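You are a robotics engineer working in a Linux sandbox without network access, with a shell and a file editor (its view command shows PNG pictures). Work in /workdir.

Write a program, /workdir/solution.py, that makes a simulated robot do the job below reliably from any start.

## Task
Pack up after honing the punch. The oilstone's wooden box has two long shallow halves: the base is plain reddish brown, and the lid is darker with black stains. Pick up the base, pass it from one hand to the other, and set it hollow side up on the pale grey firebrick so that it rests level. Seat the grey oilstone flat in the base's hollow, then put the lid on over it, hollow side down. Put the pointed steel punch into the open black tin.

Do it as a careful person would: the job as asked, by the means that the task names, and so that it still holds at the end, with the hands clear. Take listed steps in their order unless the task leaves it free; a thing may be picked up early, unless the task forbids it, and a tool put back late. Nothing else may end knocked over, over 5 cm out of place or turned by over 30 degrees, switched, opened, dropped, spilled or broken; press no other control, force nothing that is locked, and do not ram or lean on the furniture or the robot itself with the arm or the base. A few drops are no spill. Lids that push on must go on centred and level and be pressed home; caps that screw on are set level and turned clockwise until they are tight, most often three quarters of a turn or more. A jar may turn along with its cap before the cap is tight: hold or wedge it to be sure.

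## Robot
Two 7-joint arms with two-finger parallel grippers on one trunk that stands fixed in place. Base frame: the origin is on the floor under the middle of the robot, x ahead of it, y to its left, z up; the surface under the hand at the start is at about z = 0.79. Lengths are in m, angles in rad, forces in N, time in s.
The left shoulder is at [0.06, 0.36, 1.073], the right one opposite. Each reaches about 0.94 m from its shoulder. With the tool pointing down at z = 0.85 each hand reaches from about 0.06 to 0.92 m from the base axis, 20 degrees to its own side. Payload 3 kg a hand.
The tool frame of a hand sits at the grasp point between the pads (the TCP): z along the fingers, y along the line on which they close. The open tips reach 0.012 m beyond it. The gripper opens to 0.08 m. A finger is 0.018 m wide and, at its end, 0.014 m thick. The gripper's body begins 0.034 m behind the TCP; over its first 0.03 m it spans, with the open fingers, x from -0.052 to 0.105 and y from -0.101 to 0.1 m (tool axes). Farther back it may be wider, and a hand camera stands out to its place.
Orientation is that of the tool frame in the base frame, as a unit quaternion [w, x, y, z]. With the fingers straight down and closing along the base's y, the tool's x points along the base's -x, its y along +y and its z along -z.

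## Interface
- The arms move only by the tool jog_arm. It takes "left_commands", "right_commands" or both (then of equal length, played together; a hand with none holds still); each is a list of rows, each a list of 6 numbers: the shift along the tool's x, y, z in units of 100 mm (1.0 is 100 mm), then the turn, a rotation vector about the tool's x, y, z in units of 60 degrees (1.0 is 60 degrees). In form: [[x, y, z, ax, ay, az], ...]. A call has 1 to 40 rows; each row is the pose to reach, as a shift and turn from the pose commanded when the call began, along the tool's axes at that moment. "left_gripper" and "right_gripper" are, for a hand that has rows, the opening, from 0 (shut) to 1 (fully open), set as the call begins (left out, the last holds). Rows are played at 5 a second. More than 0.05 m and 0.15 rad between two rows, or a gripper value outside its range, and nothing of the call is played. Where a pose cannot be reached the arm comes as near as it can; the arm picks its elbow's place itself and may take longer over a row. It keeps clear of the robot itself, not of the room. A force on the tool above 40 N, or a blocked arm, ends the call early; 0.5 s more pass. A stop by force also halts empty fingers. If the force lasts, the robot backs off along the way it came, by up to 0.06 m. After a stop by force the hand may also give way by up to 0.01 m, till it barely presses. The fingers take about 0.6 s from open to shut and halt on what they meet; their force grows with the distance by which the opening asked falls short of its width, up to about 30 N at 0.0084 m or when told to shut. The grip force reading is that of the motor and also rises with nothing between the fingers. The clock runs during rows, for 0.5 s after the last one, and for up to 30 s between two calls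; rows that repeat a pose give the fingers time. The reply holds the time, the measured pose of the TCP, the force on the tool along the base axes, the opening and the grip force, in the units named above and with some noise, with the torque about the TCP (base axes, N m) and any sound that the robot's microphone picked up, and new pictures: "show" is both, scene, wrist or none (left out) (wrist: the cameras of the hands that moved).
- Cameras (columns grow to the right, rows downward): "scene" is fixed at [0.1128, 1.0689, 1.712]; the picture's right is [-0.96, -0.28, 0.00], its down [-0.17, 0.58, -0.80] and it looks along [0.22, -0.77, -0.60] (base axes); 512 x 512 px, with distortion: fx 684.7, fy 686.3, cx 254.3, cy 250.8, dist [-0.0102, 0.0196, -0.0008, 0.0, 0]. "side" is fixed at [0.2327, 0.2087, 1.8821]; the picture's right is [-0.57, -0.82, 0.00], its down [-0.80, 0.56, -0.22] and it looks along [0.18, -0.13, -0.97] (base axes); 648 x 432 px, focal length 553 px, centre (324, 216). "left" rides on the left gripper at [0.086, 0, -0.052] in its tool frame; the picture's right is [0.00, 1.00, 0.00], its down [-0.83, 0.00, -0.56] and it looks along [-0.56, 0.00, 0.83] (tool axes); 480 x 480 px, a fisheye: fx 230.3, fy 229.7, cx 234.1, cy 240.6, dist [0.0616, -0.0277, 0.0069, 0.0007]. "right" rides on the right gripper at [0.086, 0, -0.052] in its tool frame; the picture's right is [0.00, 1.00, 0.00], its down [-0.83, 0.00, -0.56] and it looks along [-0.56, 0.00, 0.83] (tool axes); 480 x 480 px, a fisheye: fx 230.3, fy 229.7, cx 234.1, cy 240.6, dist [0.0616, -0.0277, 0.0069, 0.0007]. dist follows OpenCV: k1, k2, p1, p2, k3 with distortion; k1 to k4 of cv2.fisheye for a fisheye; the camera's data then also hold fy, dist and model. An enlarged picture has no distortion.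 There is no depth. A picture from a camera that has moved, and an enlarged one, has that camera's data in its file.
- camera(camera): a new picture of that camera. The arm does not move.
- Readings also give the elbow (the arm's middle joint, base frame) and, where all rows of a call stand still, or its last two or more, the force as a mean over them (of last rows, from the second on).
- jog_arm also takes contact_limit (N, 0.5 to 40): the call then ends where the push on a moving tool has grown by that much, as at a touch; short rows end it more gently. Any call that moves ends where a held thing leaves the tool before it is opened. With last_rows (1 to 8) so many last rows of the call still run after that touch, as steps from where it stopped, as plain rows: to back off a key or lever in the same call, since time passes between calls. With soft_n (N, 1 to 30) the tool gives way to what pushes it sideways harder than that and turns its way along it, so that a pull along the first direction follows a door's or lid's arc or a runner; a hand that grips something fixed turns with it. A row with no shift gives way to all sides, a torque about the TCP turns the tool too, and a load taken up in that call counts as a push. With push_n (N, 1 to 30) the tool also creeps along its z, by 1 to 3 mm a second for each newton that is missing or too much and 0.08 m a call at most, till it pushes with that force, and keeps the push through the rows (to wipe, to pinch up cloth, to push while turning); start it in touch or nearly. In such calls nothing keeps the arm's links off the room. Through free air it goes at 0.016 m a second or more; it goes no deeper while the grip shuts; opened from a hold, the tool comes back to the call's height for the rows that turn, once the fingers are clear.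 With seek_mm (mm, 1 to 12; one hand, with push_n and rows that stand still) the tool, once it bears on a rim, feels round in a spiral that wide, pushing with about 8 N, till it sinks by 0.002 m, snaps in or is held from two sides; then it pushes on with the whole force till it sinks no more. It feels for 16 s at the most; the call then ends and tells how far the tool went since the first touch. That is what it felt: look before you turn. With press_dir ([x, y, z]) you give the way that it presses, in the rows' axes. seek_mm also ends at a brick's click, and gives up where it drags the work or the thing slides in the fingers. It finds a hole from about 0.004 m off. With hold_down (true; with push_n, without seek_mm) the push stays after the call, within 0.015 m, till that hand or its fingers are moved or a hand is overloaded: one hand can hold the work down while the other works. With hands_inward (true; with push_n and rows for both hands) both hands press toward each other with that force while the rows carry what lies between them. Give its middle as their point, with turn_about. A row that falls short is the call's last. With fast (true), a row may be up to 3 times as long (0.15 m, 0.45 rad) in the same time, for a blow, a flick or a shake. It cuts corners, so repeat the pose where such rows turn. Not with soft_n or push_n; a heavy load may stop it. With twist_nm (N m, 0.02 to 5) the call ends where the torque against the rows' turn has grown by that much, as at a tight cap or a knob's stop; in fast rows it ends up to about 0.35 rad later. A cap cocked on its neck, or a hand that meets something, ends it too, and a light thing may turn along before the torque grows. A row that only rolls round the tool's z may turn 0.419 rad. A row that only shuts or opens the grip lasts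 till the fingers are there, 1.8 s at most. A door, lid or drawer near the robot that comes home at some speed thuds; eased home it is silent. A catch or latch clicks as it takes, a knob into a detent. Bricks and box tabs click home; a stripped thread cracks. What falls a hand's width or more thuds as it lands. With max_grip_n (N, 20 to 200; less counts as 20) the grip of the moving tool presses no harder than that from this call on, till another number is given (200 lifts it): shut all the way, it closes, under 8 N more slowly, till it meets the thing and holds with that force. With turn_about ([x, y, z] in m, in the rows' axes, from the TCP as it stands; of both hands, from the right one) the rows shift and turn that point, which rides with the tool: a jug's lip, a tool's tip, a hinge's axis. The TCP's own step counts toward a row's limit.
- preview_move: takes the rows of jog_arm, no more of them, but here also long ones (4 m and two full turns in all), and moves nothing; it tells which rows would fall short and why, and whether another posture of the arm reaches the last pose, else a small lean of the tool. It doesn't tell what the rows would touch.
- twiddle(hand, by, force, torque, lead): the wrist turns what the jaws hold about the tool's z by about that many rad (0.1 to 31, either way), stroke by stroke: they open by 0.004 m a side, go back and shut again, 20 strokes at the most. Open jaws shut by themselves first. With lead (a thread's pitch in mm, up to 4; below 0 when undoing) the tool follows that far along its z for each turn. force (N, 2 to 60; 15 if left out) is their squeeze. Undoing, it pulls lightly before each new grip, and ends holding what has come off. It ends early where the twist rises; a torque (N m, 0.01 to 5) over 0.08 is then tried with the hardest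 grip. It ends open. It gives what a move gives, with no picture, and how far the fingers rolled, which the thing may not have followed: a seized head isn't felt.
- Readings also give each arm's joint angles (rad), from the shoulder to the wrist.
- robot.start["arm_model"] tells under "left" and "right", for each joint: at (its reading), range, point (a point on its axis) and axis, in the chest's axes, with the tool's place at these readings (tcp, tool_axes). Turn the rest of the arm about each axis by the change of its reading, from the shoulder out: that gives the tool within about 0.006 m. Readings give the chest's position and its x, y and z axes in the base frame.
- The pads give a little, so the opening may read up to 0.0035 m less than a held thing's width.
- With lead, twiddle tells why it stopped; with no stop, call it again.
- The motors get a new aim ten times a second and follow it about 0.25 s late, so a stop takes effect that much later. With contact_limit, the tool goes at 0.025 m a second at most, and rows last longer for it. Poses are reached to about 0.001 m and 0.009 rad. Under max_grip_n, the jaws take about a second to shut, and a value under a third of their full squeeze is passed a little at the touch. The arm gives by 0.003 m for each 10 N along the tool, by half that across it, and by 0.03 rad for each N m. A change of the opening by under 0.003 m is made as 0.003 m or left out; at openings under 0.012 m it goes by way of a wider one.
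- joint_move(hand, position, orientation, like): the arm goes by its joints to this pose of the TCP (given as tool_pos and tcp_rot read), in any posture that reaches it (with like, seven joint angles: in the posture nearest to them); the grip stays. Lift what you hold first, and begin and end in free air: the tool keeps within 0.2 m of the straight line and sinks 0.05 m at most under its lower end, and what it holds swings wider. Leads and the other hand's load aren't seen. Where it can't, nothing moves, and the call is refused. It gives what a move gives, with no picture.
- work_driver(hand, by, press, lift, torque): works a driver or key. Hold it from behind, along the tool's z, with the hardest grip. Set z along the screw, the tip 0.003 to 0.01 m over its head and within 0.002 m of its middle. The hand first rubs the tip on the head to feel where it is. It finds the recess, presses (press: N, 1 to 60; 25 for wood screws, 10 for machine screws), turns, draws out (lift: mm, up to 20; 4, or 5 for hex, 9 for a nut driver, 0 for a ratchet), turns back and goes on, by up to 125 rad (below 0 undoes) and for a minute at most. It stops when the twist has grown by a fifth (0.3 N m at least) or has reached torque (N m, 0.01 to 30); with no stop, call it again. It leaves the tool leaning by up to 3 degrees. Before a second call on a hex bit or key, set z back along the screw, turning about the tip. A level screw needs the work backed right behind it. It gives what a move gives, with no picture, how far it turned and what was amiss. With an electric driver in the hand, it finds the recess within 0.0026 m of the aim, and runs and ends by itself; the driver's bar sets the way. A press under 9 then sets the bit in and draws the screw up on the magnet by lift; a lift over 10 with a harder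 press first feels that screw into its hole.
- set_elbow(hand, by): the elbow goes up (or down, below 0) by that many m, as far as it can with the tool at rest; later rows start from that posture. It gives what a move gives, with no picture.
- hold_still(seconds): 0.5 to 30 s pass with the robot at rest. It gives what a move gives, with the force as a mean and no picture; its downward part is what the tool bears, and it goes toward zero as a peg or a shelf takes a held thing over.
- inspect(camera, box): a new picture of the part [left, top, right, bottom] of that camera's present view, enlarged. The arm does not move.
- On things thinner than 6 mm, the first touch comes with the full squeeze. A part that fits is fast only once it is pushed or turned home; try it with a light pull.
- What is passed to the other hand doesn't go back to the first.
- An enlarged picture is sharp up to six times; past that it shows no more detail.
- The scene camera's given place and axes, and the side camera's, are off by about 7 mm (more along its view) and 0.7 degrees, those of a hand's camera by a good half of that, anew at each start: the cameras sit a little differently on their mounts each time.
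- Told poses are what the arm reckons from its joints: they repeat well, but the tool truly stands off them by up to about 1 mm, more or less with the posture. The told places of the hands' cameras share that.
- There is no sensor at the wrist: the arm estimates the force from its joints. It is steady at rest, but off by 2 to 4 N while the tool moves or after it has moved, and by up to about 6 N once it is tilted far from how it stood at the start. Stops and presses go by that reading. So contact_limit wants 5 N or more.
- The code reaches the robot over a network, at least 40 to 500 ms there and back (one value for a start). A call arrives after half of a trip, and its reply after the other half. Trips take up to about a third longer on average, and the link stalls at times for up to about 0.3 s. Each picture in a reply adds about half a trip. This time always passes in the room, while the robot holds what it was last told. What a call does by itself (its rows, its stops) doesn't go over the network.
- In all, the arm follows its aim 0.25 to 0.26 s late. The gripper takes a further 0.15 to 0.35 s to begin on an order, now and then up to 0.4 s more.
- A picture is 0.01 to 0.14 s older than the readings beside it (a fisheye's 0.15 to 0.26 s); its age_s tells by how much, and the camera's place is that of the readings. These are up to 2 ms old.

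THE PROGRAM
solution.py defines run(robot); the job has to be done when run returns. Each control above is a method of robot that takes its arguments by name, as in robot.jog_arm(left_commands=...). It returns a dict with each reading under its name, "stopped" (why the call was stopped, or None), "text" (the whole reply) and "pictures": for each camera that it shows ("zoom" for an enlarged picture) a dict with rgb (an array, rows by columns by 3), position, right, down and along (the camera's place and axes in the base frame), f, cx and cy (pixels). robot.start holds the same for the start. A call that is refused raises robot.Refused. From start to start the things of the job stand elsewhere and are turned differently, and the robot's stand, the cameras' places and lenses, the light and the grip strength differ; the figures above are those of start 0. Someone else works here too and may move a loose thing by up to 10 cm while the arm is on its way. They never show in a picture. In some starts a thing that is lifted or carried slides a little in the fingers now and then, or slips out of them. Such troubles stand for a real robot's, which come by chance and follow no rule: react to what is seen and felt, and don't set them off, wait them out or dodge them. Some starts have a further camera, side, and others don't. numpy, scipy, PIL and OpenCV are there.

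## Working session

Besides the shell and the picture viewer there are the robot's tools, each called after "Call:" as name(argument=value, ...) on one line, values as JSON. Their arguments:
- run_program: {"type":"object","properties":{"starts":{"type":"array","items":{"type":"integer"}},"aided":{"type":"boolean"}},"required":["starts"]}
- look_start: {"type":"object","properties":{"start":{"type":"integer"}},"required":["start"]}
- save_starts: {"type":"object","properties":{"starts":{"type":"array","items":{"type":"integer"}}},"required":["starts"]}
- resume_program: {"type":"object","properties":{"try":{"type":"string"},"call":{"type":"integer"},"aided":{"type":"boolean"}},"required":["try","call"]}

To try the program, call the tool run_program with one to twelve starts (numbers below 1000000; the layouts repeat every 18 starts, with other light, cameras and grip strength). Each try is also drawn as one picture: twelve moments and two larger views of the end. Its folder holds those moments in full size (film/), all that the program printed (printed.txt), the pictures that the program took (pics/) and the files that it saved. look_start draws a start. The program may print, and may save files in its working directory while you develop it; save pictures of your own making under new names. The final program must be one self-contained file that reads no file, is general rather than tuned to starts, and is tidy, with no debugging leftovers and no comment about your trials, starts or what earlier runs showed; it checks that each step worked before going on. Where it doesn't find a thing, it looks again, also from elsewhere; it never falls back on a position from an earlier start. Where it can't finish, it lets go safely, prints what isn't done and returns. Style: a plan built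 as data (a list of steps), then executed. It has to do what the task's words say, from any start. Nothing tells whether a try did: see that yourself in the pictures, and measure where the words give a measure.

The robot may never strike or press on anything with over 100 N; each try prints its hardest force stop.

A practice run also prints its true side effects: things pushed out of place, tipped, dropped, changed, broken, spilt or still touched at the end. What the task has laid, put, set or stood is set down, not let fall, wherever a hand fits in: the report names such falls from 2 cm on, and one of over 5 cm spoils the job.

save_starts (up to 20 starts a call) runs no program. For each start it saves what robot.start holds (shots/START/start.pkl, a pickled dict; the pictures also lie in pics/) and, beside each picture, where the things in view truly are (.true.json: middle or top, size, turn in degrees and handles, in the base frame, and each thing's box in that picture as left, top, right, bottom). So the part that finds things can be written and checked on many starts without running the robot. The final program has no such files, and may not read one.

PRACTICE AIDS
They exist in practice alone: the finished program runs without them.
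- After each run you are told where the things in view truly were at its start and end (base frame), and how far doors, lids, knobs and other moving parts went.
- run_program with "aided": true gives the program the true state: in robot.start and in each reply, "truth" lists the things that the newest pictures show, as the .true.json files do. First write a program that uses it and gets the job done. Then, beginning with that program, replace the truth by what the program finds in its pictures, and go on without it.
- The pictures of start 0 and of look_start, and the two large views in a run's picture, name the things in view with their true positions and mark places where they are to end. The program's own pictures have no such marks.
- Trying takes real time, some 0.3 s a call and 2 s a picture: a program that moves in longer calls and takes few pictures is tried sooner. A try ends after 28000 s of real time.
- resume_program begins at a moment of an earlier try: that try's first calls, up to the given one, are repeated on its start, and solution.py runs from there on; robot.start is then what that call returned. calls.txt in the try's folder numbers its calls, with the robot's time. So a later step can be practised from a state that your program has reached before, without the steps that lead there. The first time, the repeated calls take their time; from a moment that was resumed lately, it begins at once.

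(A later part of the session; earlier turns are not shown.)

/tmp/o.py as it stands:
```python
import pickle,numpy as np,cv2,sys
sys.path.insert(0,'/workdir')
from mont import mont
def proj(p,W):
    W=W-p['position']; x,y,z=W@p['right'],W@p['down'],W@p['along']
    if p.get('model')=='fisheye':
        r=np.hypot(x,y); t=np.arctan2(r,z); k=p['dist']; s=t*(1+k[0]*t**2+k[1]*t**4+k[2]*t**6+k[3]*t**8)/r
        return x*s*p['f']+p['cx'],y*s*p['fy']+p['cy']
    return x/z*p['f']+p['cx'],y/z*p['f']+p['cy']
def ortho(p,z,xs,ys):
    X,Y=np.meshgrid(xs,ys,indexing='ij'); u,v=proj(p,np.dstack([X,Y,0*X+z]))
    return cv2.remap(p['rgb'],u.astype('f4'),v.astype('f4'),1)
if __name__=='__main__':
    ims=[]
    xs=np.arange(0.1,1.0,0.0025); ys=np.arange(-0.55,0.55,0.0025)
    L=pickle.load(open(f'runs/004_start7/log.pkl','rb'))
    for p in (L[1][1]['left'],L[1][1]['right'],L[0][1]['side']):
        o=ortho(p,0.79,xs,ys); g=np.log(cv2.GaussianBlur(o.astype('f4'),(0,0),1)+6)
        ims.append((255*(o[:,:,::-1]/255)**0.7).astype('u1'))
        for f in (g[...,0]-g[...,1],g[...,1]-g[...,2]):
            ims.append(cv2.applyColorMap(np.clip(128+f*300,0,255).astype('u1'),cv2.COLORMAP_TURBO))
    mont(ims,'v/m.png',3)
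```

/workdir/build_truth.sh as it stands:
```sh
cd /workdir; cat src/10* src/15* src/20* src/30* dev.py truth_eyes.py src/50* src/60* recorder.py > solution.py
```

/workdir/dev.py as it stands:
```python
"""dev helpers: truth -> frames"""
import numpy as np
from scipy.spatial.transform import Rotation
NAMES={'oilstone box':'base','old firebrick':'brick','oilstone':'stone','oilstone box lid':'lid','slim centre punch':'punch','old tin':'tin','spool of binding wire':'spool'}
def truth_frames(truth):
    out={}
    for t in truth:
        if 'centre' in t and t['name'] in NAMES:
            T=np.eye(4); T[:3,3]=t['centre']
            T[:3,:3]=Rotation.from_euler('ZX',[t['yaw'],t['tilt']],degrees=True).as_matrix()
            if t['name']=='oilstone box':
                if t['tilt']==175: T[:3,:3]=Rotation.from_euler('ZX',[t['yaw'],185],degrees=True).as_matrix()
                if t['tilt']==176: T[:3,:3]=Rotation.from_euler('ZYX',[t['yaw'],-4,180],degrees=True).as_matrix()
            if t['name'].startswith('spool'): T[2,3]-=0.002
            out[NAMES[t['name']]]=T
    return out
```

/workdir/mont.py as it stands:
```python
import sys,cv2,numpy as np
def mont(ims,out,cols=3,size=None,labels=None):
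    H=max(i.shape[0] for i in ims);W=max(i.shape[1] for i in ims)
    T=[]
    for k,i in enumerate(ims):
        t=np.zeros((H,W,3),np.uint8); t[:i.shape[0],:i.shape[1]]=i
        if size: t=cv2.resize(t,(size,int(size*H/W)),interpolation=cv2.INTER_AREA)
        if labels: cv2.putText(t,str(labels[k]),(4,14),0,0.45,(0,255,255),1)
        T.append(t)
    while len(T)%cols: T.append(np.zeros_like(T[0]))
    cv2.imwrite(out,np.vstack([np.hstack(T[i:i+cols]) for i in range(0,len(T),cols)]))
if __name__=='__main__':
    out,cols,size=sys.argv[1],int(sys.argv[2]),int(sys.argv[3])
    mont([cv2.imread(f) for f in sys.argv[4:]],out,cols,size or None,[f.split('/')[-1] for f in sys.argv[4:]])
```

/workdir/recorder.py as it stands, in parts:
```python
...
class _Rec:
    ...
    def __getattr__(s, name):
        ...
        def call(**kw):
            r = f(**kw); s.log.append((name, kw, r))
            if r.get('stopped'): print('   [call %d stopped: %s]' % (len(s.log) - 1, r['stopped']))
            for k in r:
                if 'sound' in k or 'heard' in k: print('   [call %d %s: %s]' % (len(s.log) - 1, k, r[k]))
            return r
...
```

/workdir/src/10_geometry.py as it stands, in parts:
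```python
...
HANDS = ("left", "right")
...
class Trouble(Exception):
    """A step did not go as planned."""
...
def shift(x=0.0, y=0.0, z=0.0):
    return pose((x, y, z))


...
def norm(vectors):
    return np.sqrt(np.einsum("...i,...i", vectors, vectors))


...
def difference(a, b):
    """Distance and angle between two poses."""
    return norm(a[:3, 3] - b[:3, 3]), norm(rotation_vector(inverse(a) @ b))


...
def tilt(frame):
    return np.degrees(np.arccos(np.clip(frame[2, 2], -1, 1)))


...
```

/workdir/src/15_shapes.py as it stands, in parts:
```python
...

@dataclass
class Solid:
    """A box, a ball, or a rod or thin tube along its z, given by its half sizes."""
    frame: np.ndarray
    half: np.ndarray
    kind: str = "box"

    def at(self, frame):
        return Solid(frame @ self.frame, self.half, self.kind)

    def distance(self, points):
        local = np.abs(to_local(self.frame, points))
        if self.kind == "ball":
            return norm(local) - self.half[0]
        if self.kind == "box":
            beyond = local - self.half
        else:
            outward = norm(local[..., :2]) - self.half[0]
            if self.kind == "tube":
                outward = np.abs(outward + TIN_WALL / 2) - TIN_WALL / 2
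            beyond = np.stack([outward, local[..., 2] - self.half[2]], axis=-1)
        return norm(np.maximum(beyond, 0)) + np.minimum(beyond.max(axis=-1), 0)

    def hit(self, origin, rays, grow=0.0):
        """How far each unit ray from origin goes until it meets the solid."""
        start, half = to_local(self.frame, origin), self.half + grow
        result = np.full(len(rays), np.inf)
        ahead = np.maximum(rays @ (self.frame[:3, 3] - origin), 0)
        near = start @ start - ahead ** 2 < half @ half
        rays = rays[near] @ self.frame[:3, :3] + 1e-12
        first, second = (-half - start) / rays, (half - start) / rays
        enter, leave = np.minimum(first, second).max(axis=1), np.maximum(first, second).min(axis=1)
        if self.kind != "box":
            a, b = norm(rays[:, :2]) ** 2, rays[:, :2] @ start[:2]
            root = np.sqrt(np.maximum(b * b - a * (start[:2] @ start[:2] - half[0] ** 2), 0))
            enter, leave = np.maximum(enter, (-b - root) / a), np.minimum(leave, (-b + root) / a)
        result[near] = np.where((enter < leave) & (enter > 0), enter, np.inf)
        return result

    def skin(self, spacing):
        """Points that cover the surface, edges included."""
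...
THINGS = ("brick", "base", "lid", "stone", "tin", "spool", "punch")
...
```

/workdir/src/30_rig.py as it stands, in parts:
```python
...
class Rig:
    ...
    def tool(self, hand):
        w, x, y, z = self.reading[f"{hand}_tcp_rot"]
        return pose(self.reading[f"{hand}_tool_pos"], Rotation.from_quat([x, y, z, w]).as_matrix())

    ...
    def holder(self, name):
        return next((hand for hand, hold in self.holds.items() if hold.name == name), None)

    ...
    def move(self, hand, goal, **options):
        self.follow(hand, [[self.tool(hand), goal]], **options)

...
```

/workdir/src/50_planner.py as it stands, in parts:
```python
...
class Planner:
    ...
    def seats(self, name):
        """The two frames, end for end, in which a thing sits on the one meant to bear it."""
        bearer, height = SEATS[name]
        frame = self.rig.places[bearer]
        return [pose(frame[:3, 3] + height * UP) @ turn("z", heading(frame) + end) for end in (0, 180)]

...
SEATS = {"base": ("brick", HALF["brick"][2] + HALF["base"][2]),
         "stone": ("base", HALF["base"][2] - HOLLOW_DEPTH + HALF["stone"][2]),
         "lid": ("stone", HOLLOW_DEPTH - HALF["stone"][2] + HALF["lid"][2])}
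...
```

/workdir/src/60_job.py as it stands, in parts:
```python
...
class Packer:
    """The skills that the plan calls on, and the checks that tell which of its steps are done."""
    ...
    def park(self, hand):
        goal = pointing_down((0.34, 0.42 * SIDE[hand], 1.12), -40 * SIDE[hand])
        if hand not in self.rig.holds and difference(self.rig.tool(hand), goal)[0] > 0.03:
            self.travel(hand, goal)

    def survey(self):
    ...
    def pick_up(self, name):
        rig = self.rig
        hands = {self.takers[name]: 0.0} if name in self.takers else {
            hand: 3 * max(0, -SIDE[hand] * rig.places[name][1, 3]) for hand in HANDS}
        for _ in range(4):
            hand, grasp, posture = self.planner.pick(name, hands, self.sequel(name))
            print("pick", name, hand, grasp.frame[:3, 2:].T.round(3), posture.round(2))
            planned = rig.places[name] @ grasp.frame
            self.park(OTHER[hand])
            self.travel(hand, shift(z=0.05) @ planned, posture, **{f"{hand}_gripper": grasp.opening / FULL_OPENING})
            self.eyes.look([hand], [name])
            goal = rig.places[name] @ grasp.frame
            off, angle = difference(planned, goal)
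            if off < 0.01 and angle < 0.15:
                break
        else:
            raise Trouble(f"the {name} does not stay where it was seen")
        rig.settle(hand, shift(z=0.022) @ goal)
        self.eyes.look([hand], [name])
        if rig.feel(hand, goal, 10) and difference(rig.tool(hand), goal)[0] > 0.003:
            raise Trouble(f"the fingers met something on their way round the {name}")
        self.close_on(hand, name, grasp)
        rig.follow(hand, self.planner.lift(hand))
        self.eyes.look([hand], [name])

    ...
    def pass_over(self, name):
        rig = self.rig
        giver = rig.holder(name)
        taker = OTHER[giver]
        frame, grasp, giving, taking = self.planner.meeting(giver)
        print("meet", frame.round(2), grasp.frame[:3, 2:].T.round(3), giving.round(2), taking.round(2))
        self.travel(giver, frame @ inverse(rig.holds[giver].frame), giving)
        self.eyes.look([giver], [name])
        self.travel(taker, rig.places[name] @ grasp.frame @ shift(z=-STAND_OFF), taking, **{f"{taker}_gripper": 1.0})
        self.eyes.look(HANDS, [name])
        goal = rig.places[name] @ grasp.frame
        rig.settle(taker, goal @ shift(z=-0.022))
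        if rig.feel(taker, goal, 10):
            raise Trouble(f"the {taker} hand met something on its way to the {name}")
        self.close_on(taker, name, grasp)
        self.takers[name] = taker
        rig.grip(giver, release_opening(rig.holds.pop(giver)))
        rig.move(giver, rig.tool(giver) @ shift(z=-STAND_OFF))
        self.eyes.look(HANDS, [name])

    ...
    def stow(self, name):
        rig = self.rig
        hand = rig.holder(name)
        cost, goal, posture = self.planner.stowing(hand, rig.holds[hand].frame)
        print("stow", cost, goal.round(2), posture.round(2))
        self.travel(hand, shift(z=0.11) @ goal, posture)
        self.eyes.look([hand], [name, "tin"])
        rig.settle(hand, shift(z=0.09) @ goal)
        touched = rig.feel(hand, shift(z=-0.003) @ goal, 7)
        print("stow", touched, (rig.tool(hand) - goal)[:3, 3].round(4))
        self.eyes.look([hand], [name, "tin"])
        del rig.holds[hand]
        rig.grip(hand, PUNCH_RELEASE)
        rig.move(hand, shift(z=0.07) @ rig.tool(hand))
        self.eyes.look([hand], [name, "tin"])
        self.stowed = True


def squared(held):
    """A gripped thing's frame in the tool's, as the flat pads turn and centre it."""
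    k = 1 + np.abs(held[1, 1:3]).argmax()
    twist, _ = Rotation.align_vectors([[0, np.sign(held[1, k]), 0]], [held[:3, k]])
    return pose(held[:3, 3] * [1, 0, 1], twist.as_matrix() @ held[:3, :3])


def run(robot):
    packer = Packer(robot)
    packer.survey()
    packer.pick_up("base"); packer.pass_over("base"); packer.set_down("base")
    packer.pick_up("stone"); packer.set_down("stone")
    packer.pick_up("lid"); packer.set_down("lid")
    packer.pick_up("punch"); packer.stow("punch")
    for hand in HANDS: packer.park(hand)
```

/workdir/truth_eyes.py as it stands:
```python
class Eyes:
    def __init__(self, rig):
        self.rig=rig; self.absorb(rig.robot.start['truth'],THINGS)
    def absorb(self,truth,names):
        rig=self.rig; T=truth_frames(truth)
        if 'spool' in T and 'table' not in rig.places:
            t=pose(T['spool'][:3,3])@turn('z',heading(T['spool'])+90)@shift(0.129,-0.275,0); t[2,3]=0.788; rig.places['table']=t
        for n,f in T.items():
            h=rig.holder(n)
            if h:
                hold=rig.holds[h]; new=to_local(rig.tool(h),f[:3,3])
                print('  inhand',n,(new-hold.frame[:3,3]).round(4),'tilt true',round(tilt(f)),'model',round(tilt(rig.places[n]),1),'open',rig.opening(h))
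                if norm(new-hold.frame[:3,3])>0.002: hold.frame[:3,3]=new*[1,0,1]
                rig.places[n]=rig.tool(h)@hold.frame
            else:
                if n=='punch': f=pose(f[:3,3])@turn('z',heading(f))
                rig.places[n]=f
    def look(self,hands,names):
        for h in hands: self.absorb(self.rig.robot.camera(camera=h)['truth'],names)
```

View /workdir/runs/006_start0/film.png

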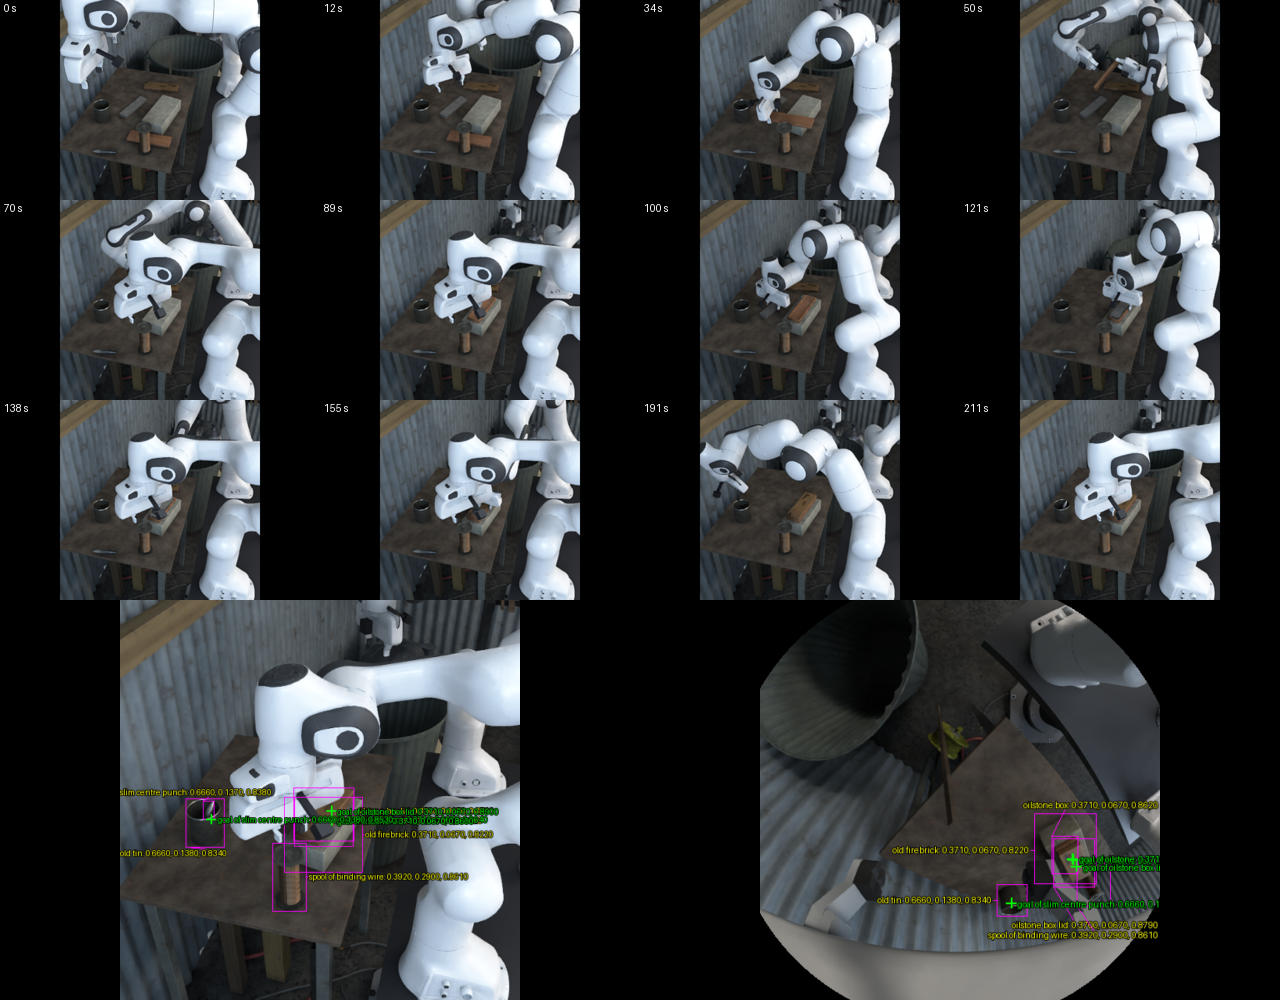

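```bash
cd /workdir && python3 - <<'E'
p='/workdir/src/60_job.py'
s=open(p).read()
i=s.index('def run(robot):')
s=s[:i]+'''@dataclass
class Step:
    text: str
    thing: str
    skill: object
    check: object


PLAN = [
    Step("pick up the base", "base", Packer.pick_up, Packer.is_taken),
    Step("pass the base to the other hand", "base", Packer.pass_over, Packer.is_passed),
    Step("set the base hollow side up on the firebrick", "base", Packer.set_down, Packer.is_home),
    Step("pick up the oilstone", "stone", Packer.pick_up, Packer.is_taken),
    Step("seat the oilstone in the base", "stone", Packer.set_down, Packer.is_home),
    Step("pick up the lid", "lid", Packer.pick_up, Packer.is_taken),
    Step("put the lid on over the oilstone", "lid", Packer.set_down, Packer.is_home),
    Step("pick up the punch", "punch", Packer.pick_up, Packer.is_taken),
    Step("put the punch into the tin", "punch", Packer.stow, Packer.is_home),
]


def run(robot):
    packer = Packer(robot)
    packer.survey()
    troubles = 0
    while troubles < 3:
        step = next((step for step in PLAN if not step.check(packer, step.thing)), None)
        if step is None:
            break
        try:
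            print("STEP", step.text, len(_REC.log))
            step.skill(packer, step.thing)
            if not step.check(packer, step.thing):
                raise Trouble("not done")
        except Trouble as trouble:
            troubles += 1
            print("TROUBLE", trouble, len(_REC.log), [packer.rig.tool(h)[:3, 3] for h in HANDS])
            for hand in HANDS:
                if hand not in packer.rig.holds:
                    packer.eyes.look([hand], THINGS)
                    packer.rig.move(hand, shift(z=0.04) @ packer.rig.tool(hand))
                    packer.park(hand)
            packer.eyes.look(HANDS, THINGS)
            print([(t['name'], t['centre'], t['yaw'], t['tilt']) for t in _REC.log[-1][2]['truth'] if NAMES[t['name']] == step.thing and 'centre' in t])
            if not packer.rig.holds:
                packer.survey()
    for hand in HANDS: packer.park(hand)
'''
s=s.replace('''

def squared(held):''','''
    def is_taken(self, name):
        return self.rig.holder(name) is not None or self.is_home(name)

    def is_passed(self, name):
        return name in self.takers

    def is_home(self, name):
        places = self.rig.places
        if name == "punch":
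            return self.stowed
        if self.rig.holder(name) or not {name, SEATS[name][0]} <= set(places):
            return False
        return difference(places[name], self.planner.seats(name)[0])[0] < 0.005


def squared(held):''')
open(p,'w').write(s)
p='/workdir/truth_eyes.py'
s=open(p).read()
s=s.replace("                print('  inhand'","                if norm(new-hold.frame[:3,3])>0.002 or abs(tilt(f)-tilt(rig.places[n]))>1.5: print('  inhand',len(_REC.log)")
open(p,'w').write(s)
E
sed -i 's/grasp.frame\[:3, 2:\].T.round(3)/grasp.frame[:3, 2:].T.round(3).ravel()/; s/print("meet", frame.round(2)/print("meet", frame[:3, [0,2,3]].T.round(2).ravel()/; s/cost, goal.round(2), posture/round(cost,1), goal[:3,2:].T.round(2).ravel(), posture/' src/60_job.py
sed -i "s/if r.get('stopped'): print/if r.get('stopped') and 'as much as was asked' not in r['stopped']: print/" recorder.py; sh build_truth.sh; python3 -c "import solution"
```

```text
(no output)
```

Call:
run_program(starts=[1,2,4,8,9,13], aided=true)

```text
start 1: the program ran to its end; ended at 261 s after 136 calls; force stops 0; side effects: none; picture: runs/007_start1/film.png
truly, at the start (base frame, m): oilstone box middle [0.508, 0.258, 0.801], turned 54.0 degrees; old firebrick middle [0.574, -0.009, 0.822], turned 14.0 degrees; oilstone middle [0.806, -0.019, 0.799], turned -81.0 degrees; oilstone box top [0.508, 0.258, 0.802], turned 54.0 degrees; oilstone box lid middle [0.486, -0.175, 0.799], turned -157.0 degrees; slim centre punch middle [0.742, 0.207, 0.799], turned -96.0 degrees; old tin middle [0.599, 0.215, 0.834], turned -158.0 degrees; spool of binding wire middle [0.492, 0.34, 0.861], turned -90.0 degrees
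truly, at the end (base frame, m): oilstone box middle [0.575, -0.008, 0.862], turned -166.0 degrees; old firebrick middle [0.574, -0.009, 0.822], turned 14.0 degrees; oilstone middle [0.575, -0.007, 0.87], turned 13.0 degrees; oilstone box top [0.575, -0.008, 0.86], turned -166.0 degrees; oilstone box lid middle [0.575, -0.007, 0.879], turned -167.0 degrees; slim centre punch middle [0.595, 0.218, 0.835], turned -25.0 degrees; old tin middle [0.593, 0.217, 0.834], turned -157.0 degrees; spool of binding wire middle [0.492, 0.34, 0.861], turned -90.0 degrees
STEP pick up the base 10
pick base left [ 0.208  0.     0.978 -0.06  -0.    -0.008] [ 0.35  0.26  0.    2.53 -0.56  0.43 -1.33]
STEP pass the base to the other hand 21
meet [-1.    0.    0.   -0.   -1.    0.    0.66  0.    1.  ] [-0.     0.    -1.     0.     0.     0.007] [ 0.19  0.85  0.02  1.37  1.56  1.56 -0.65] [ 0.25  0.57  0.01  1.83  1.76  1.39 -0.85]
  inhand 23 base [-0.001  -0.0001  0.0036] tilt true 90 model 90.0 open 0.0657
STEP set the base hollow side up on the firebrick 35
  inhand 38 base [-0.0002  0.0005 -0.0006] tilt true 3 model 0.2 open 0.0657
  inhand 42 base [ 0.001   0.0004 -0.0011] tilt true 3 model 0.4 open 0.0657
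set base True [ 0.0005  0.0002 -0.001 ] [-1.8, -2.0, 3.8]
STEP pick up the oilstone 50
pick stone right [-0.559  0.072 -0.826  0.01   0.     0.015] [0.31 1.2  0.01 0.89 0.69 0.98 1.33]
  inhand 58 stone [0.0005 0.0002 0.0006] tilt true 0 model 4.5 open 0.0451
STEP seat the oilstone in the base 58
   [call 58 stopped: stopped in row 11 (right hand): the held thing left the tool; the commanded pose is now the measured one]
TROUBLE the stone slipped out of the right hand 59 [array([0.3403, 0.4193, 1.1206]), array([ 0.7596, -0.0263,  0.9416])]
[('oilstone', [0.776, -0.016, 0.799], -70.0, 0)]
STEP pick up the oilstone 76
pick stone right [-0.407  0.    -0.914  0.01   0.     0.015] [0.35 1.2  0.01 0.84 0.46 1.14 1.37]
STEP seat the oilstone in the base 86
set stone True [-0.0004 -0.0002  0.0013] [-2.3, -0.1, -2.5]
STEP pick up the lid 98
pick lid right [-0.     0.    -1.     0.015 -0.     0.007] [ 0.42  0.28 -0.01  2.55  0.01  0.31  0.01]
STEP put the lid on over the oilstone 106
set lid True [ 0.0003 -0.0002 -0.0008] [-1.2, -2.0, 1.3]
STEP pick up the punch 116
pick punch left [ 0.695 -0.    -0.719 -0.022  0.     0.007] [0.03 0.89 0.   1.47 0.91 1.07 0.92]
STEP put the punch into the tin 127
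stow 5.1 [-0.32  0.12 -0.94  0.59  0.22  0.87] [ 0.27  0.47  0.    1.92 -0.03  1.11 -3.2 ]
  inhand 130 punch [-0.0003  0.0001  0.0032] tilt true 69 model 63.8 open 0.0176
stow True [-0.0003 -0.0002 -0.0002]
  inhand 133 punch [-0.0006 -0.0004  0.0007] tilt true 69 model 63.8 open 0.0176
real 448 cpu 24

start 2: the program ran to its end; ended at 183 s after 109 calls; force stops 0; side effects: none; picture: runs/007_start2/film.png
truly, at the start (base frame, m): oilstone box middle [0.429, 0.144, 0.823], turned 8.0 degrees; old firebrick middle [0.452, 0.011, 0.822], turned 57.0 degrees; oilstone middle [0.652, -0.054, 0.799], turned -99.0 degrees; oilstone box top [0.429, 0.146, 0.823], turned 8.0 degrees; oilstone box lid middle [0.723, -0.357, 0.799], turned -9.0 degrees; slim centre punch middle [0.582, 0.228, 0.799], turned -98.0 degrees; old tin middle [0.705, 0.238, 0.834], turned 171.0 degrees; spool of binding wire middle [0.443, 0.19, 0.861], turned -90.0 degrees
truly, at the end (base frame, m): oilstone box middle [0.453, 0.011, 0.862], turned 57.0 degrees; old firebrick middle [0.452, 0.011, 0.822], turned 57.0 degrees; oilstone middle [0.453, 0.011, 0.87], turned -123.0 degrees; oilstone box top [0.453, 0.011, 0.86], turned 57.0 degrees; oilstone box lid middle [0.454, 0.011, 0.879], turned -123.0 degrees; slim centre punch middle [0.702, 0.235, 0.837], turned -138.0 degrees; old tin middle [0.703, 0.237, 0.834], turned 171.0 degrees; spool of binding wire middle [0.442, 0.19, 0.861], turned -90.0 degrees
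STEP pick up the base 10
pick base right [ 0.208 -0.978  0.    -0.075  0.029 -0.   ] [ 0.98  0.39  0.06  2.21 -0.43  0.45  1.27]
STEP pass the base to the other hand 19
meet [ 0.17  0.98  0.    0.49 -0.09  0.87  0.58  0.08  0.95] [-0.     0.    -1.     0.015 -0.     0.007] [ 0.71  0.2   0.02  2.25 -1.95  0.62  0.94] [ 0.42  0.56  0.    1.53  0.12  1.56 -1.35]
STEP set the base hollow side up on the firebrick 32
set base True [ 0.0007 -0.0004  0.0001] [0.1, 0.2, 0.7]
STEP pick up the oilstone 45
pick stone right [-0.     0.    -1.     0.     0.     0.012] [ 0.49  0.71 -0.01  1.73  0.01  0.7  -0.94]
STEP seat the oilstone in the base 54
set stone True [ 0.0007 -0.0003  0.0009] [0.0, -1.1, -1.9]
STEP pick up the lid 66
pick lid right [-0.     0.    -1.     0.     0.     0.007] [ 0.02  0.71 -0.02  1.75  0.02  0.68 -2.99]
STEP put the lid on over the oilstone 75
set lid True [ 0.0006 -0.0002 -0.001 ] [0.5, -1.2, 1.3]
STEP pick up the punch 89
pick punch left [-0.574 -0.    -0.819  0.022 -0.     0.007] [ 0.44  0.54 -0.01  2.06 -0.77  0.9  -0.68]
STEP put the punch into the tin 100
stow 5.2 [-0.38 -0.32 -0.87  0.7   0.23  0.87] [ 0.07  0.77  0.02  1.41  0.36  1.36 -2.5 ]
stow False [ 0.      0.0012 -0.0036]
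real 339 cpu 17

start 4: the program ran to its end; ended at 71 s after 62 calls; force stops 0; side effects: none; picture: runs/007_start4/film.png
truly, at the start (base frame, m): oilstone box middle [0.386, 0.174, 0.808], turned 7.0 degrees; old firebrick middle [0.375, -0.103, 0.822], turned 153.0 degrees; oilstone middle [0.719, -0.17, 0.799], turned 1.0 degrees; oilstone box top [0.386, 0.175, 0.809], turned 7.0 degrees; oilstone box lid middle [0.623, -0.331, 0.799], turned -157.0 degrees; slim centre punch middle [0.446, 0.155, 0.799], turned 169.0 degrees; old tin middle [0.648, 0.232, 0.834], turned 65.0 degrees; spool of binding wire middle [0.393, 0.24, 0.861], turned -90.0 degrees
truly, at the end (base frame, m): oilstone box middle [0.386, 0.174, 0.808], turned 7.0 degrees; old firebrick middle [0.375, -0.103, 0.822], turned 153.0 degrees; oilstone middle [0.719, -0.17, 0.799], turned 1.0 degrees; oilstone box top [0.386, 0.175, 0.809], turned 7.0 degrees; oilstone box lid middle [0.623, -0.331, 0.799], turned -157.0 degrees; slim centre punch middle [0.446, 0.155, 0.799], turned 169.0 degrees; old tin middle [0.648, 0.232, 0.834], turned 65.0 degrees; spool of binding wire middle [0.393, 0.24, 0.861], turned -90.0 degrees
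STEP pick up the base 10
TROUBLE no hand can take the base as it lies 10 [array([0.4718, 0.165 , 1.0778]), array([ 0.4722, -0.2347,  1.0776])]
[('oilstone box', [0.386, 0.174, 0.808], 7.0, 162)]
STEP pick up the base 27
TROUBLE no hand can take the base as it lies 27 [array([0.472 , 0.1646, 1.078 ]), array([ 0.4721, -0.2348,  1.0777])]
[('oilstone box', [0.386, 0.174, 0.808], 7.0, 162)]
STEP pick up the base 44
TROUBLE no hand can take the base as it lies 44 [array([0.4719, 0.165 , 1.0778]), array([ 0.4731, -0.2348,  1.0774])]
[('oilstone box', [0.386, 0.174, 0.808], 7.0, 162)]
real 154 cpu 2

start 8: the program ran to its end; ended at 245 s after 131 calls; force stops 1, the hardest at 79 N; side effects: none; picture: runs/007_start8/film.png
truly, at the start (base frame, m): oilstone box middle [0.541, 0.18, 0.801], turned 1.0 degrees; old firebrick middle [0.481, -0.05, 0.822], turned 89.0 degrees; oilstone middle [0.864, -0.206, 0.799], turned 155.0 degrees; oilstone box top [0.541, 0.18, 0.802], turned 1.0 degrees; oilstone box lid middle [0.57, -0.306, 0.799], turned 178.0 degrees; slim centre punch middle [0.746, 0.067, 0.799], turned -54.0 degrees; old tin middle [0.808, 0.206, 0.834], turned 79.0 degrees; spool of binding wire middle [0.542, 0.24, 0.861], turned -90.0 degrees
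truly, at the end (base frame, m): oilstone box middle [0.482, -0.049, 0.862], turned -91.0 degrees; old firebrick middle [0.481, -0.05, 0.822], turned 89.0 degrees; oilstone middle [0.482, -0.048, 0.87], turned -91.0 degrees; oilstone box top [0.482, -0.049, 0.86], turned -91.0 degrees; oilstone box lid middle [0.481, -0.048, 0.879], turned -91.0 degrees; slim centre punch middle [0.804, 0.183, 0.847], turned 81.0 degrees; old tin middle [0.808, 0.205, 0.834], turned 79.0 degrees; spool of binding wire middle [0.542, 0.24, 0.861], turned -90.0 degrees
STEP pick up the base 10
pick base left [-0.208  0.     0.978  0.075  0.    -0.008] [ 0.31  0.6   0.    1.89 -0.02  0.88 -2.79]
STEP pass the base to the other hand 19
meet [-0.77  0.64  0.   -0.64 -0.77  0.    0.66 -0.16  0.95] [-0.     0.    -1.     0.     0.     0.007] [ 0.38  0.9   0.03  1.4   1.49  1.62 -0.73] [ 0.14  0.38 -0.02  2.29  2.34  1.23 -1.23]
STEP set the base hollow side up on the firebrick 33
set base True [ 0.0011  0.0006 -0.0003] [-0.2, -0.2, -0.2]
STEP pick up the oilstone 46
pick stone right [-0.208  0.    -0.978  0.     0.     0.014] [ 0.22  1.17 -0.01  0.92 -0.15  0.89 -2.41]
pick stone right [-0.208  0.    -0.978  0.     0.     0.014] [ 0.09  1.02 -0.02  1.21 -0.1   0.72  0.45]
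STEP seat the oilstone in the base 58
set stone True [0.0002 0.0002 0.0012] [-0.5, -0.1, -2.2]
STEP pick up the lid 71
pick lid right [-0.     0.    -1.     0.     0.     0.007] [ 0.12  0.39 -0.02  2.34  0.01  0.41  0.13]
   [call 71 stopped: stopped in row 18 (right hand): the force on the tool passed its limit at 79 N (the readings are from after the stop); the commanded pose is now the measured one]
TROUBLE the right arm was stopped: stopped in row 18 (right hand): the force on the tool passed its limit at 79 N (the readings are from after the stop); the commanded pose is now the measured one 72 [array([0.3415, 0.4191, 1.122 ]), array([ 0.5781, -0.3086,  0.9031])]
[('oilstone box lid', [0.57, -0.306, 0.799], 178.0, 0)]
STEP pick up the lid 89
pick lid right [-0.     0.    -1.     0.     0.     0.007] [ 0.12  0.39 -0.02  2.34  0.01  0.41  0.13]
STEP put the lid on over the oilstone 98
set lid True [ 0.0006 -0.0001 -0.0007] [-0.7, -0.1, 0.6]
STEP pick up the punch 112
pick punch left [ 0.574  0.212 -0.791 -0.022 -0.004  0.014] [ 0.28  0.83  0.26  1.7   1.24 -0.08  1.25]
  inhand 122 punch [-0.002   0.0005  0.002 ] tilt true 12 model 14.8 open 0.0173
STEP put the punch into the tin 122
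stow 5.1 [-0.11 -0.63 -0.77  0.81  0.2   0.88] [ 0.03  1.    0.05  1.07  0.69  1.26 -1.97]
  inhand 125 punch [ 0.0003 -0.0001 -0.0006] tilt true 82 model 74.5 open 0.0173
stow False [-0.0001 -0.0007 -0.0024]
  inhand 128 punch [ 0.0006 -0.0002  0.0006] tilt true 82 model 75.1 open 0.0173
real 448 cpu 15

start 9: the program ran to its end; ended at 197 s after 126 calls; force stops 0; side effects: none; picture: runs/007_start9/film.png
truly, at the start (base frame, m): oilstone box middle [0.449, 0.231, 0.805], turned 11.0 degrees; old firebrick middle [0.431, 0.132, 0.822], turned -172.0 degrees; oilstone middle [0.742, -0.121, 0.799], turned -82.0 degrees; oilstone box top [0.449, 0.231, 0.807], turned 11.0 degrees; oilstone box lid middle [0.587, -0.117, 0.799], turned -134.0 degrees; slim centre punch middle [0.597, 0.248, 0.799], turned -18.0 degrees; old tin middle [0.691, 0.085, 0.834], turned -155.0 degrees; spool of binding wire middle [0.443, 0.29, 0.861], turned -90.0 degrees
truly, at the end (base frame, m): oilstone box middle [0.43, 0.132, 0.862], turned -172.0 degrees; old firebrick middle [0.431, 0.132, 0.822], turned -172.0 degrees; oilstone middle [0.791, -0.205, 0.799], turned -80.0 degrees; oilstone box top [0.43, 0.132, 0.86], turned -172.0 degrees; oilstone box lid middle [0.587, -0.117, 0.799], turned -134.0 degrees; slim centre punch middle [0.597, 0.248, 0.799], turned -18.0 degrees; old tin middle [0.691, 0.085, 0.834], turned -155.0 degrees; spool of binding wire middle [0.443, 0.29, 0.861], turned -90.0 degrees
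STEP pick up the base 10
pick base left [-0.407  0.     0.914  0.103 -0.    -0.009] [ 0.19  0.44 -0.01  2.14  0.17  0.9   0.25]
  inhand 20 base [-0.0027 -0.0001  0.0048] tilt true 172 model 175.9 open 0.0655
STEP pass the base to the other hand 20
meet [-0.5  -0.87  0.    0.84 -0.48  0.26  0.5  -0.08  1.  ] [-0.     0.    -1.     0.015 -0.     0.007] [ 1.19  0.5   0.05  2.12 -2.07  1.59  1.19] [ 0.22  0.54  0.    1.71  0.79  1.97 -0.96]
STEP set the base hollow side up on the firebrick 33
  inhand 36 base [ 0.0001 -0.0003 -0.0007] tilt true 4 model 0.2 open 0.0655
  inhand 40 base [-0.0001 -0.0002 -0.0011] tilt true 4 model 0.3 open 0.0655
set base True [ 0.0007 -0.0001  0.0003] [2.1, 1.0, 3.2]
STEP pick up the oilstone 47
pick stone right [-0.208  0.    -0.978  0.     0.     0.014] [ 0.25  0.85  0.07  1.47  0.22  0.8  -1.57]
STEP seat the oilstone in the base 55
   [call 55 stopped: stopped in row 7 (right hand): the held thing left the tool; the commanded pose is now the measured one]
   [call 55 heard: thud]
TROUBLE the stone slipped out of the right hand 56 [array([0.3383, 0.4198, 1.1194]), array([ 0.7389, -0.1186,  0.9661])]
[('oilstone', [0.733, -0.128, 0.799], -77.0, 0)]
STEP pick up the oilstone 73
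pick stone right [-0.208  0.    -0.978  0.     0.     0.014] [ 0.24  0.83  0.07  1.51  0.22  0.8  -1.67]
TROUBLE the fingers met something on their way round the stone 81 [array([0.3387, 0.4194, 1.1191]), array([ 0.734 , -0.1281,  0.8215])]
[('oilstone', [0.788, -0.205, 0.799], -76.0, 0)]
STEP pick up the oilstone 98
pick stone right [ 0.208  0.    -0.978  0.     0.     0.014] [ 0.31  0.95 -0.08  1.3  -0.18  0.91  1.7 ]
   [call 107 stopped: stopped in row 6 (right hand): the held thing left the tool; the commanded pose is now the measured one]
TROUBLE the stone slipped out of the right hand 108 [array([0.3386, 0.4195, 1.1195]), array([ 0.7881, -0.2041,  0.8509])]
[('oilstone', [0.791, -0.205, 0.799], -80.0, 0)]
real 356 cpu 10

start 13: the program ran to its end; ended at 250 s after 134 calls; force stops 0; side effects: none; picture: runs/007_start13/film.png
truly, at the start (base frame, m): oilstone box middle [0.432, 0.053, 0.823], turned 44.0 degrees; old firebrick middle [0.509, -0.082, 0.822], turned -86.0 degrees; oilstone middle [0.764, 0.036, 0.799], turned -130.0 degrees; oilstone box top [0.43, 0.054, 0.823], turned 44.0 degrees; oilstone box lid middle [0.809, -0.132, 0.799], turned -1.0 degrees; slim centre punch middle [0.755, 0.222, 0.799], turned 119.0 degrees; old tin middle [0.524, 0.228, 0.834], turned -159.0 degrees
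truly, at the end (base frame, m): oilstone box middle [0.51, -0.082, 0.862], turned -86.0 degrees; old firebrick middle [0.509, -0.082, 0.822], turned -85.0 degrees; oilstone middle [0.509, -0.082, 0.87], turned 94.0 degrees; oilstone box top [0.51, -0.082, 0.86], turned -86.0 degrees; oilstone box lid middle [0.509, -0.082, 0.879], turned -86.0 degrees; slim centre punch middle [0.524, 0.228, 0.835], turned -19.0 degrees; old tin middle [0.523, 0.229, 0.834], turned -159.0 degrees; spool of binding wire middle [0.391, 0.094, 0.861], turned -45.0 degrees
STEP pick up the base 10
pick base left [ 0.    -1.     0.    -0.09   0.028 -0.   ] [ 0.86  0.21  0.02  2.47 -0.01  0.46  1.65]
STEP pass the base to the other hand 19
meet [ 0.94 -0.34  0.   -0.09 -0.24  0.97  0.66 -0.08  0.95] [-0.     0.    -1.     0.015 -0.     0.007] [ 0.33  0.57  0.01  1.82  1.38  1.38 -0.8 ] [ 0.38  0.42  0.01  1.85  0.29  0.72 -2.61]
STEP set the base hollow side up on the firebrick 31
set base True [ 0.0008  0.     -0.0001] [4.0, 0.4, 0.1]
STEP pick up the oilstone 44
pick stone left [-0.     0.    -1.     0.     0.     0.012] [ 0.43  1.07 -0.    1.05  0.    1.02  1.3 ]
STEP seat the oilstone in the base 55
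  inhand 57 stone [-0.0006  0.0005  0.0037] tilt true 0 model 0.3 open 0.0446
set stone True [-0.0006 -0.0007  0.0013] [2.8, -2.0, -3.4]
STEP pick up the lid 67
pick lid right [-0.     0.    -1.     0.     0.     0.007] [ 0.29  1.13  0.01  0.96 -0.01  1.05 -2.83]
   [call 74 stopped: stopped in row 5 (right hand): the held thing left the tool; the commanded pose is now the measured one]
TROUBLE the lid slipped out of the right hand 75 [array([0.3415, 0.421 , 1.1171]), array([ 0.8091, -0.1317,  0.8579])]
[('oilstone box lid', [0.809, -0.129, 0.799], -1.0, 0)]
STEP pick up the lid 92
pick lid right [-0.     0.    -1.     0.     0.     0.007] [ 0.3   1.14  0.01  0.95 -0.01  1.05 -2.82]
STEP put the lid on over the oilstone 103
set lid True [-0.0001  0.0001 -0.0004] [3.3, -0.8, 2.5]
STEP pick up the punch 117
pick punch left [ 0.423 -0.    -0.906 -0.022 -0.     0.007] [ 0.31  1.15 -0.02  0.9  -0.28  1.42 -0.68]
STEP put the punch into the tin 126
stow 6.1 [-0.6   0.22 -0.77  0.52  0.23  0.88] [ 0.29  0.48  0.    1.91 -0.04  1.45 -3.18]
stow False [-0.0005 -0.0006 -0.0032]
real 422 cpu 15
```

```bash
cd /workdir
python3 - <<'E'
import pickle,cv2,numpy as np,glob
from mont import mont
L=pickle.load(open('runs/007_start8/log.pkl','rb'))
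ims=[];lab=[]
for k in range(71,96):
    n,kw,r=L[k]
    if n=='camera' and kw['camera']=='right':
        ims.append((255*(cv2.imdecode(np.frombuffer(r['pictures']['right']['rgb'],'u1'),1)[:,:,::-1]/255)**0.7).astype('u1')); lab.append(f"{k} {r['pictures']['right']['position']}")
mont(ims[:6],'v/m.png',3,None,lab)
L=pickle.load(open('runs/007_start9/log.pkl','rb'))
for k in range(72,84):
    n,kw,r=L[k]; print(k,n,r.get('right_tool_pos'),[t['centre'] for t in r['truth'] if t['name']=='oilstone'])
L=pickle.load(open('runs/007_start8/log.pkl','rb'))
for k in range(45,52):
    n,kw,r=L[k]; print(k,n,r.get('right_tool_pos'),[t['centre'] for t in r['truth'] if t['name']=='oilstone'])
E
```

```text
72 camera None [[0.733, -0.128, 0.799]]
73 jog_arm [0.5226, -0.1846, 1.0781] [[0.733, -0.128, 0.799]]
74 jog_arm [0.7333, -0.1282, 0.8626] [[0.733, -0.128, 0.799]]
75 camera None [[0.733, -0.128, 0.799]]
76 jog_arm [0.7324, -0.1276, 0.8356] [[0.776, -0.187, 0.799]]
77 jog_arm [0.7332, -0.1279, 0.835] [[0.788, -0.205, 0.799]]
78 jog_arm [0.7333, -0.1281, 0.8353] [[0.788, -0.205, 0.799]]
79 camera None [[0.788, -0.205, 0.799]]
80 jog_arm [0.734, -0.1281, 0.8215] [[0.788, -0.205, 0.799]]
81 camera None [[0.788, -0.205, 0.799]]
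82 jog_arm [0.7331, -0.1286, 0.8216] [[0.788, -0.205, 0.799]]
83 jog_arm [0.7331, -0.1285, 0.8216] [[0.788, -0.205, 0.799]]
45 camera None [[0.864, -0.206, 0.799]]
46 jog_arm [0.8635, -0.2068, 0.8634] [[0.852, -0.299, 0.799]]
47 camera None [[0.851, -0.303, 0.799]]
48 jog_arm [0.8515, -0.3036, 0.863] [[0.851, -0.303, 0.799]]
49 camera None [[0.851, -0.303, 0.799]]
50 jog_arm [0.8506, -0.3022, 0.8339] [[0.851, -0.303, 0.799]]
51 jog_arm [0.851, -0.3039, 0.8352] [[0.851, -0.303, 0.799]]
```

View /workdir/v/m.png

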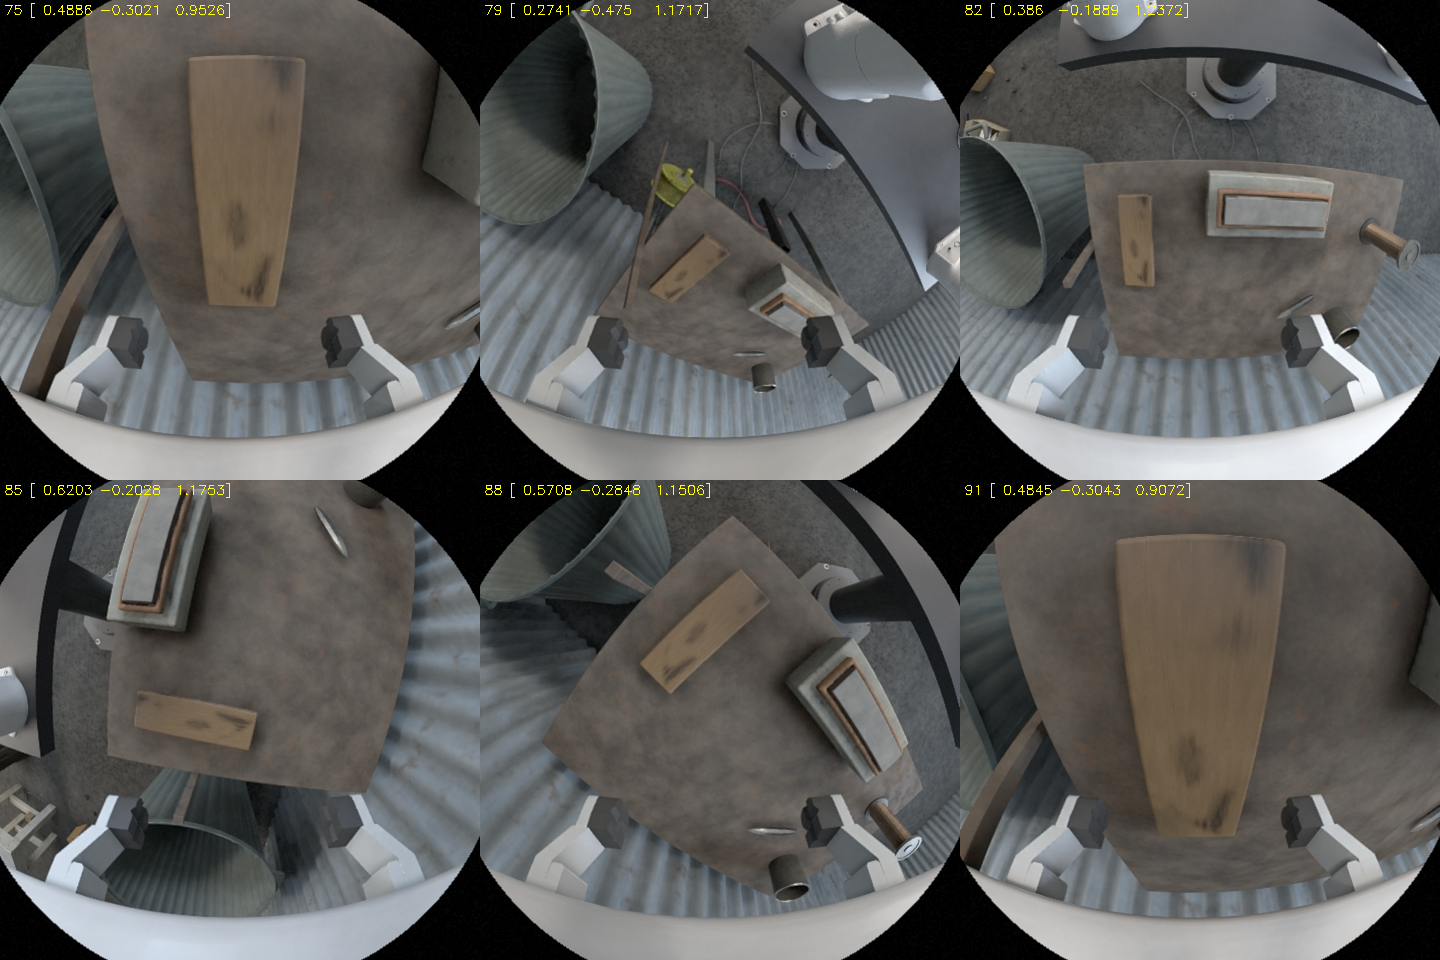

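```bash
cd /workdir && python3 - <<'E'
import pickle,cv2,numpy as np,sys
sys.path.insert(0,'/tmp')
from o import proj
from scipy.optimize import least_squares
L=pickle.load(open('runs/007_start8/log.pkl','rb'))
obs={82:(106,286),85:(186,342),88:(130,87),79:(146,305)}
f=lambda X:np.concatenate([np.array(proj(L[k][2]['pictures']['right'],X[None])).ravel()-uv for k,uv in obs.items()])
r=least_squares(f,[0.6,-0.45,0.9]); print(r.x,r.fun.round(1),'table centre',0.542+0.129,0.24-0.275)
top=r.x
low={82:(131,240),85:(194,295),88:(170,114),79:(186,143),75:(120,208)}
def g(X):
    out=[]
    for k,uv in low.items():
        P=top+np.linspace(0,1,3000)[:,None]*(np.r_[X,0]-top); u,v=proj(L[k][2]['pictures']['right'],P); out.append(np.hypot(u-uv[0],v-uv[1]).min())
    return out
r=least_squares(g,[0.67,-0.5],diff_step=1e-2); print(r.x,r.fun)
print(L[71][2]['text'])
E
```

```text
[ 0.58695873 -0.40612379  0.9411824 ] [-0.4 -1.9 -3.8 -0.  -0.9  3.4 -2.   0.3] table centre 0.671 -0.03500000000000003
[ 0.56194389 -0.53830707] [1.50602937 2.57551455 3.03034409 0.24792616 0.50535698]
clock: 133.4
left_tool_pos: [0.3415, 0.4191, 1.122]
left_tcp_rot: [-0.001, 0.34, 0.94, -0.001]
left_contact_force: [0.6, 0.5, -0.3]
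left_torque: [-0.14, -0.03, 0.02]
left_opening: 0.0797
left_gripper_force: 0.1
left_joint angles: [-0.49, -0.911, 0.222, 2.684, 0.178, 1.363, -1.087]
left_elbow: [-0.1081, 0.249, 1.33]
right_tool_pos: [0.5781, -0.3086, 0.9031]
right_tcp_rot: [0.018, 0.02, 0.998, -0.059]
right_contact_force: [-1.7, 1.4, -0.3]
right_torque: [0.05, -0.21, -0.04]
right_opening: 0.0797
right_gripper_force: 0.1
right_joint angles: [0.778, 0.216, -0.649, 2.34, 0.016, 0.611, 0.169]
right_elbow: [0.189, -0.303, 1.367]
right joints allow a turn about the tool's z of: [2.618, -3.84]
chest position: [0.0007, -0.0002, 1.073]
chest axes: [[1.0, 0.0, -0.0007], [0.0, 1.0, 0.0002], [0.0007, -0.0002, 1.0]]
stops so far: 1, the hardest at 79 N
stopped in row 18 (right hand): the force on the tool passed its limit at 79 N (the readings are from after the stop); the commanded pose is now the measured one
```

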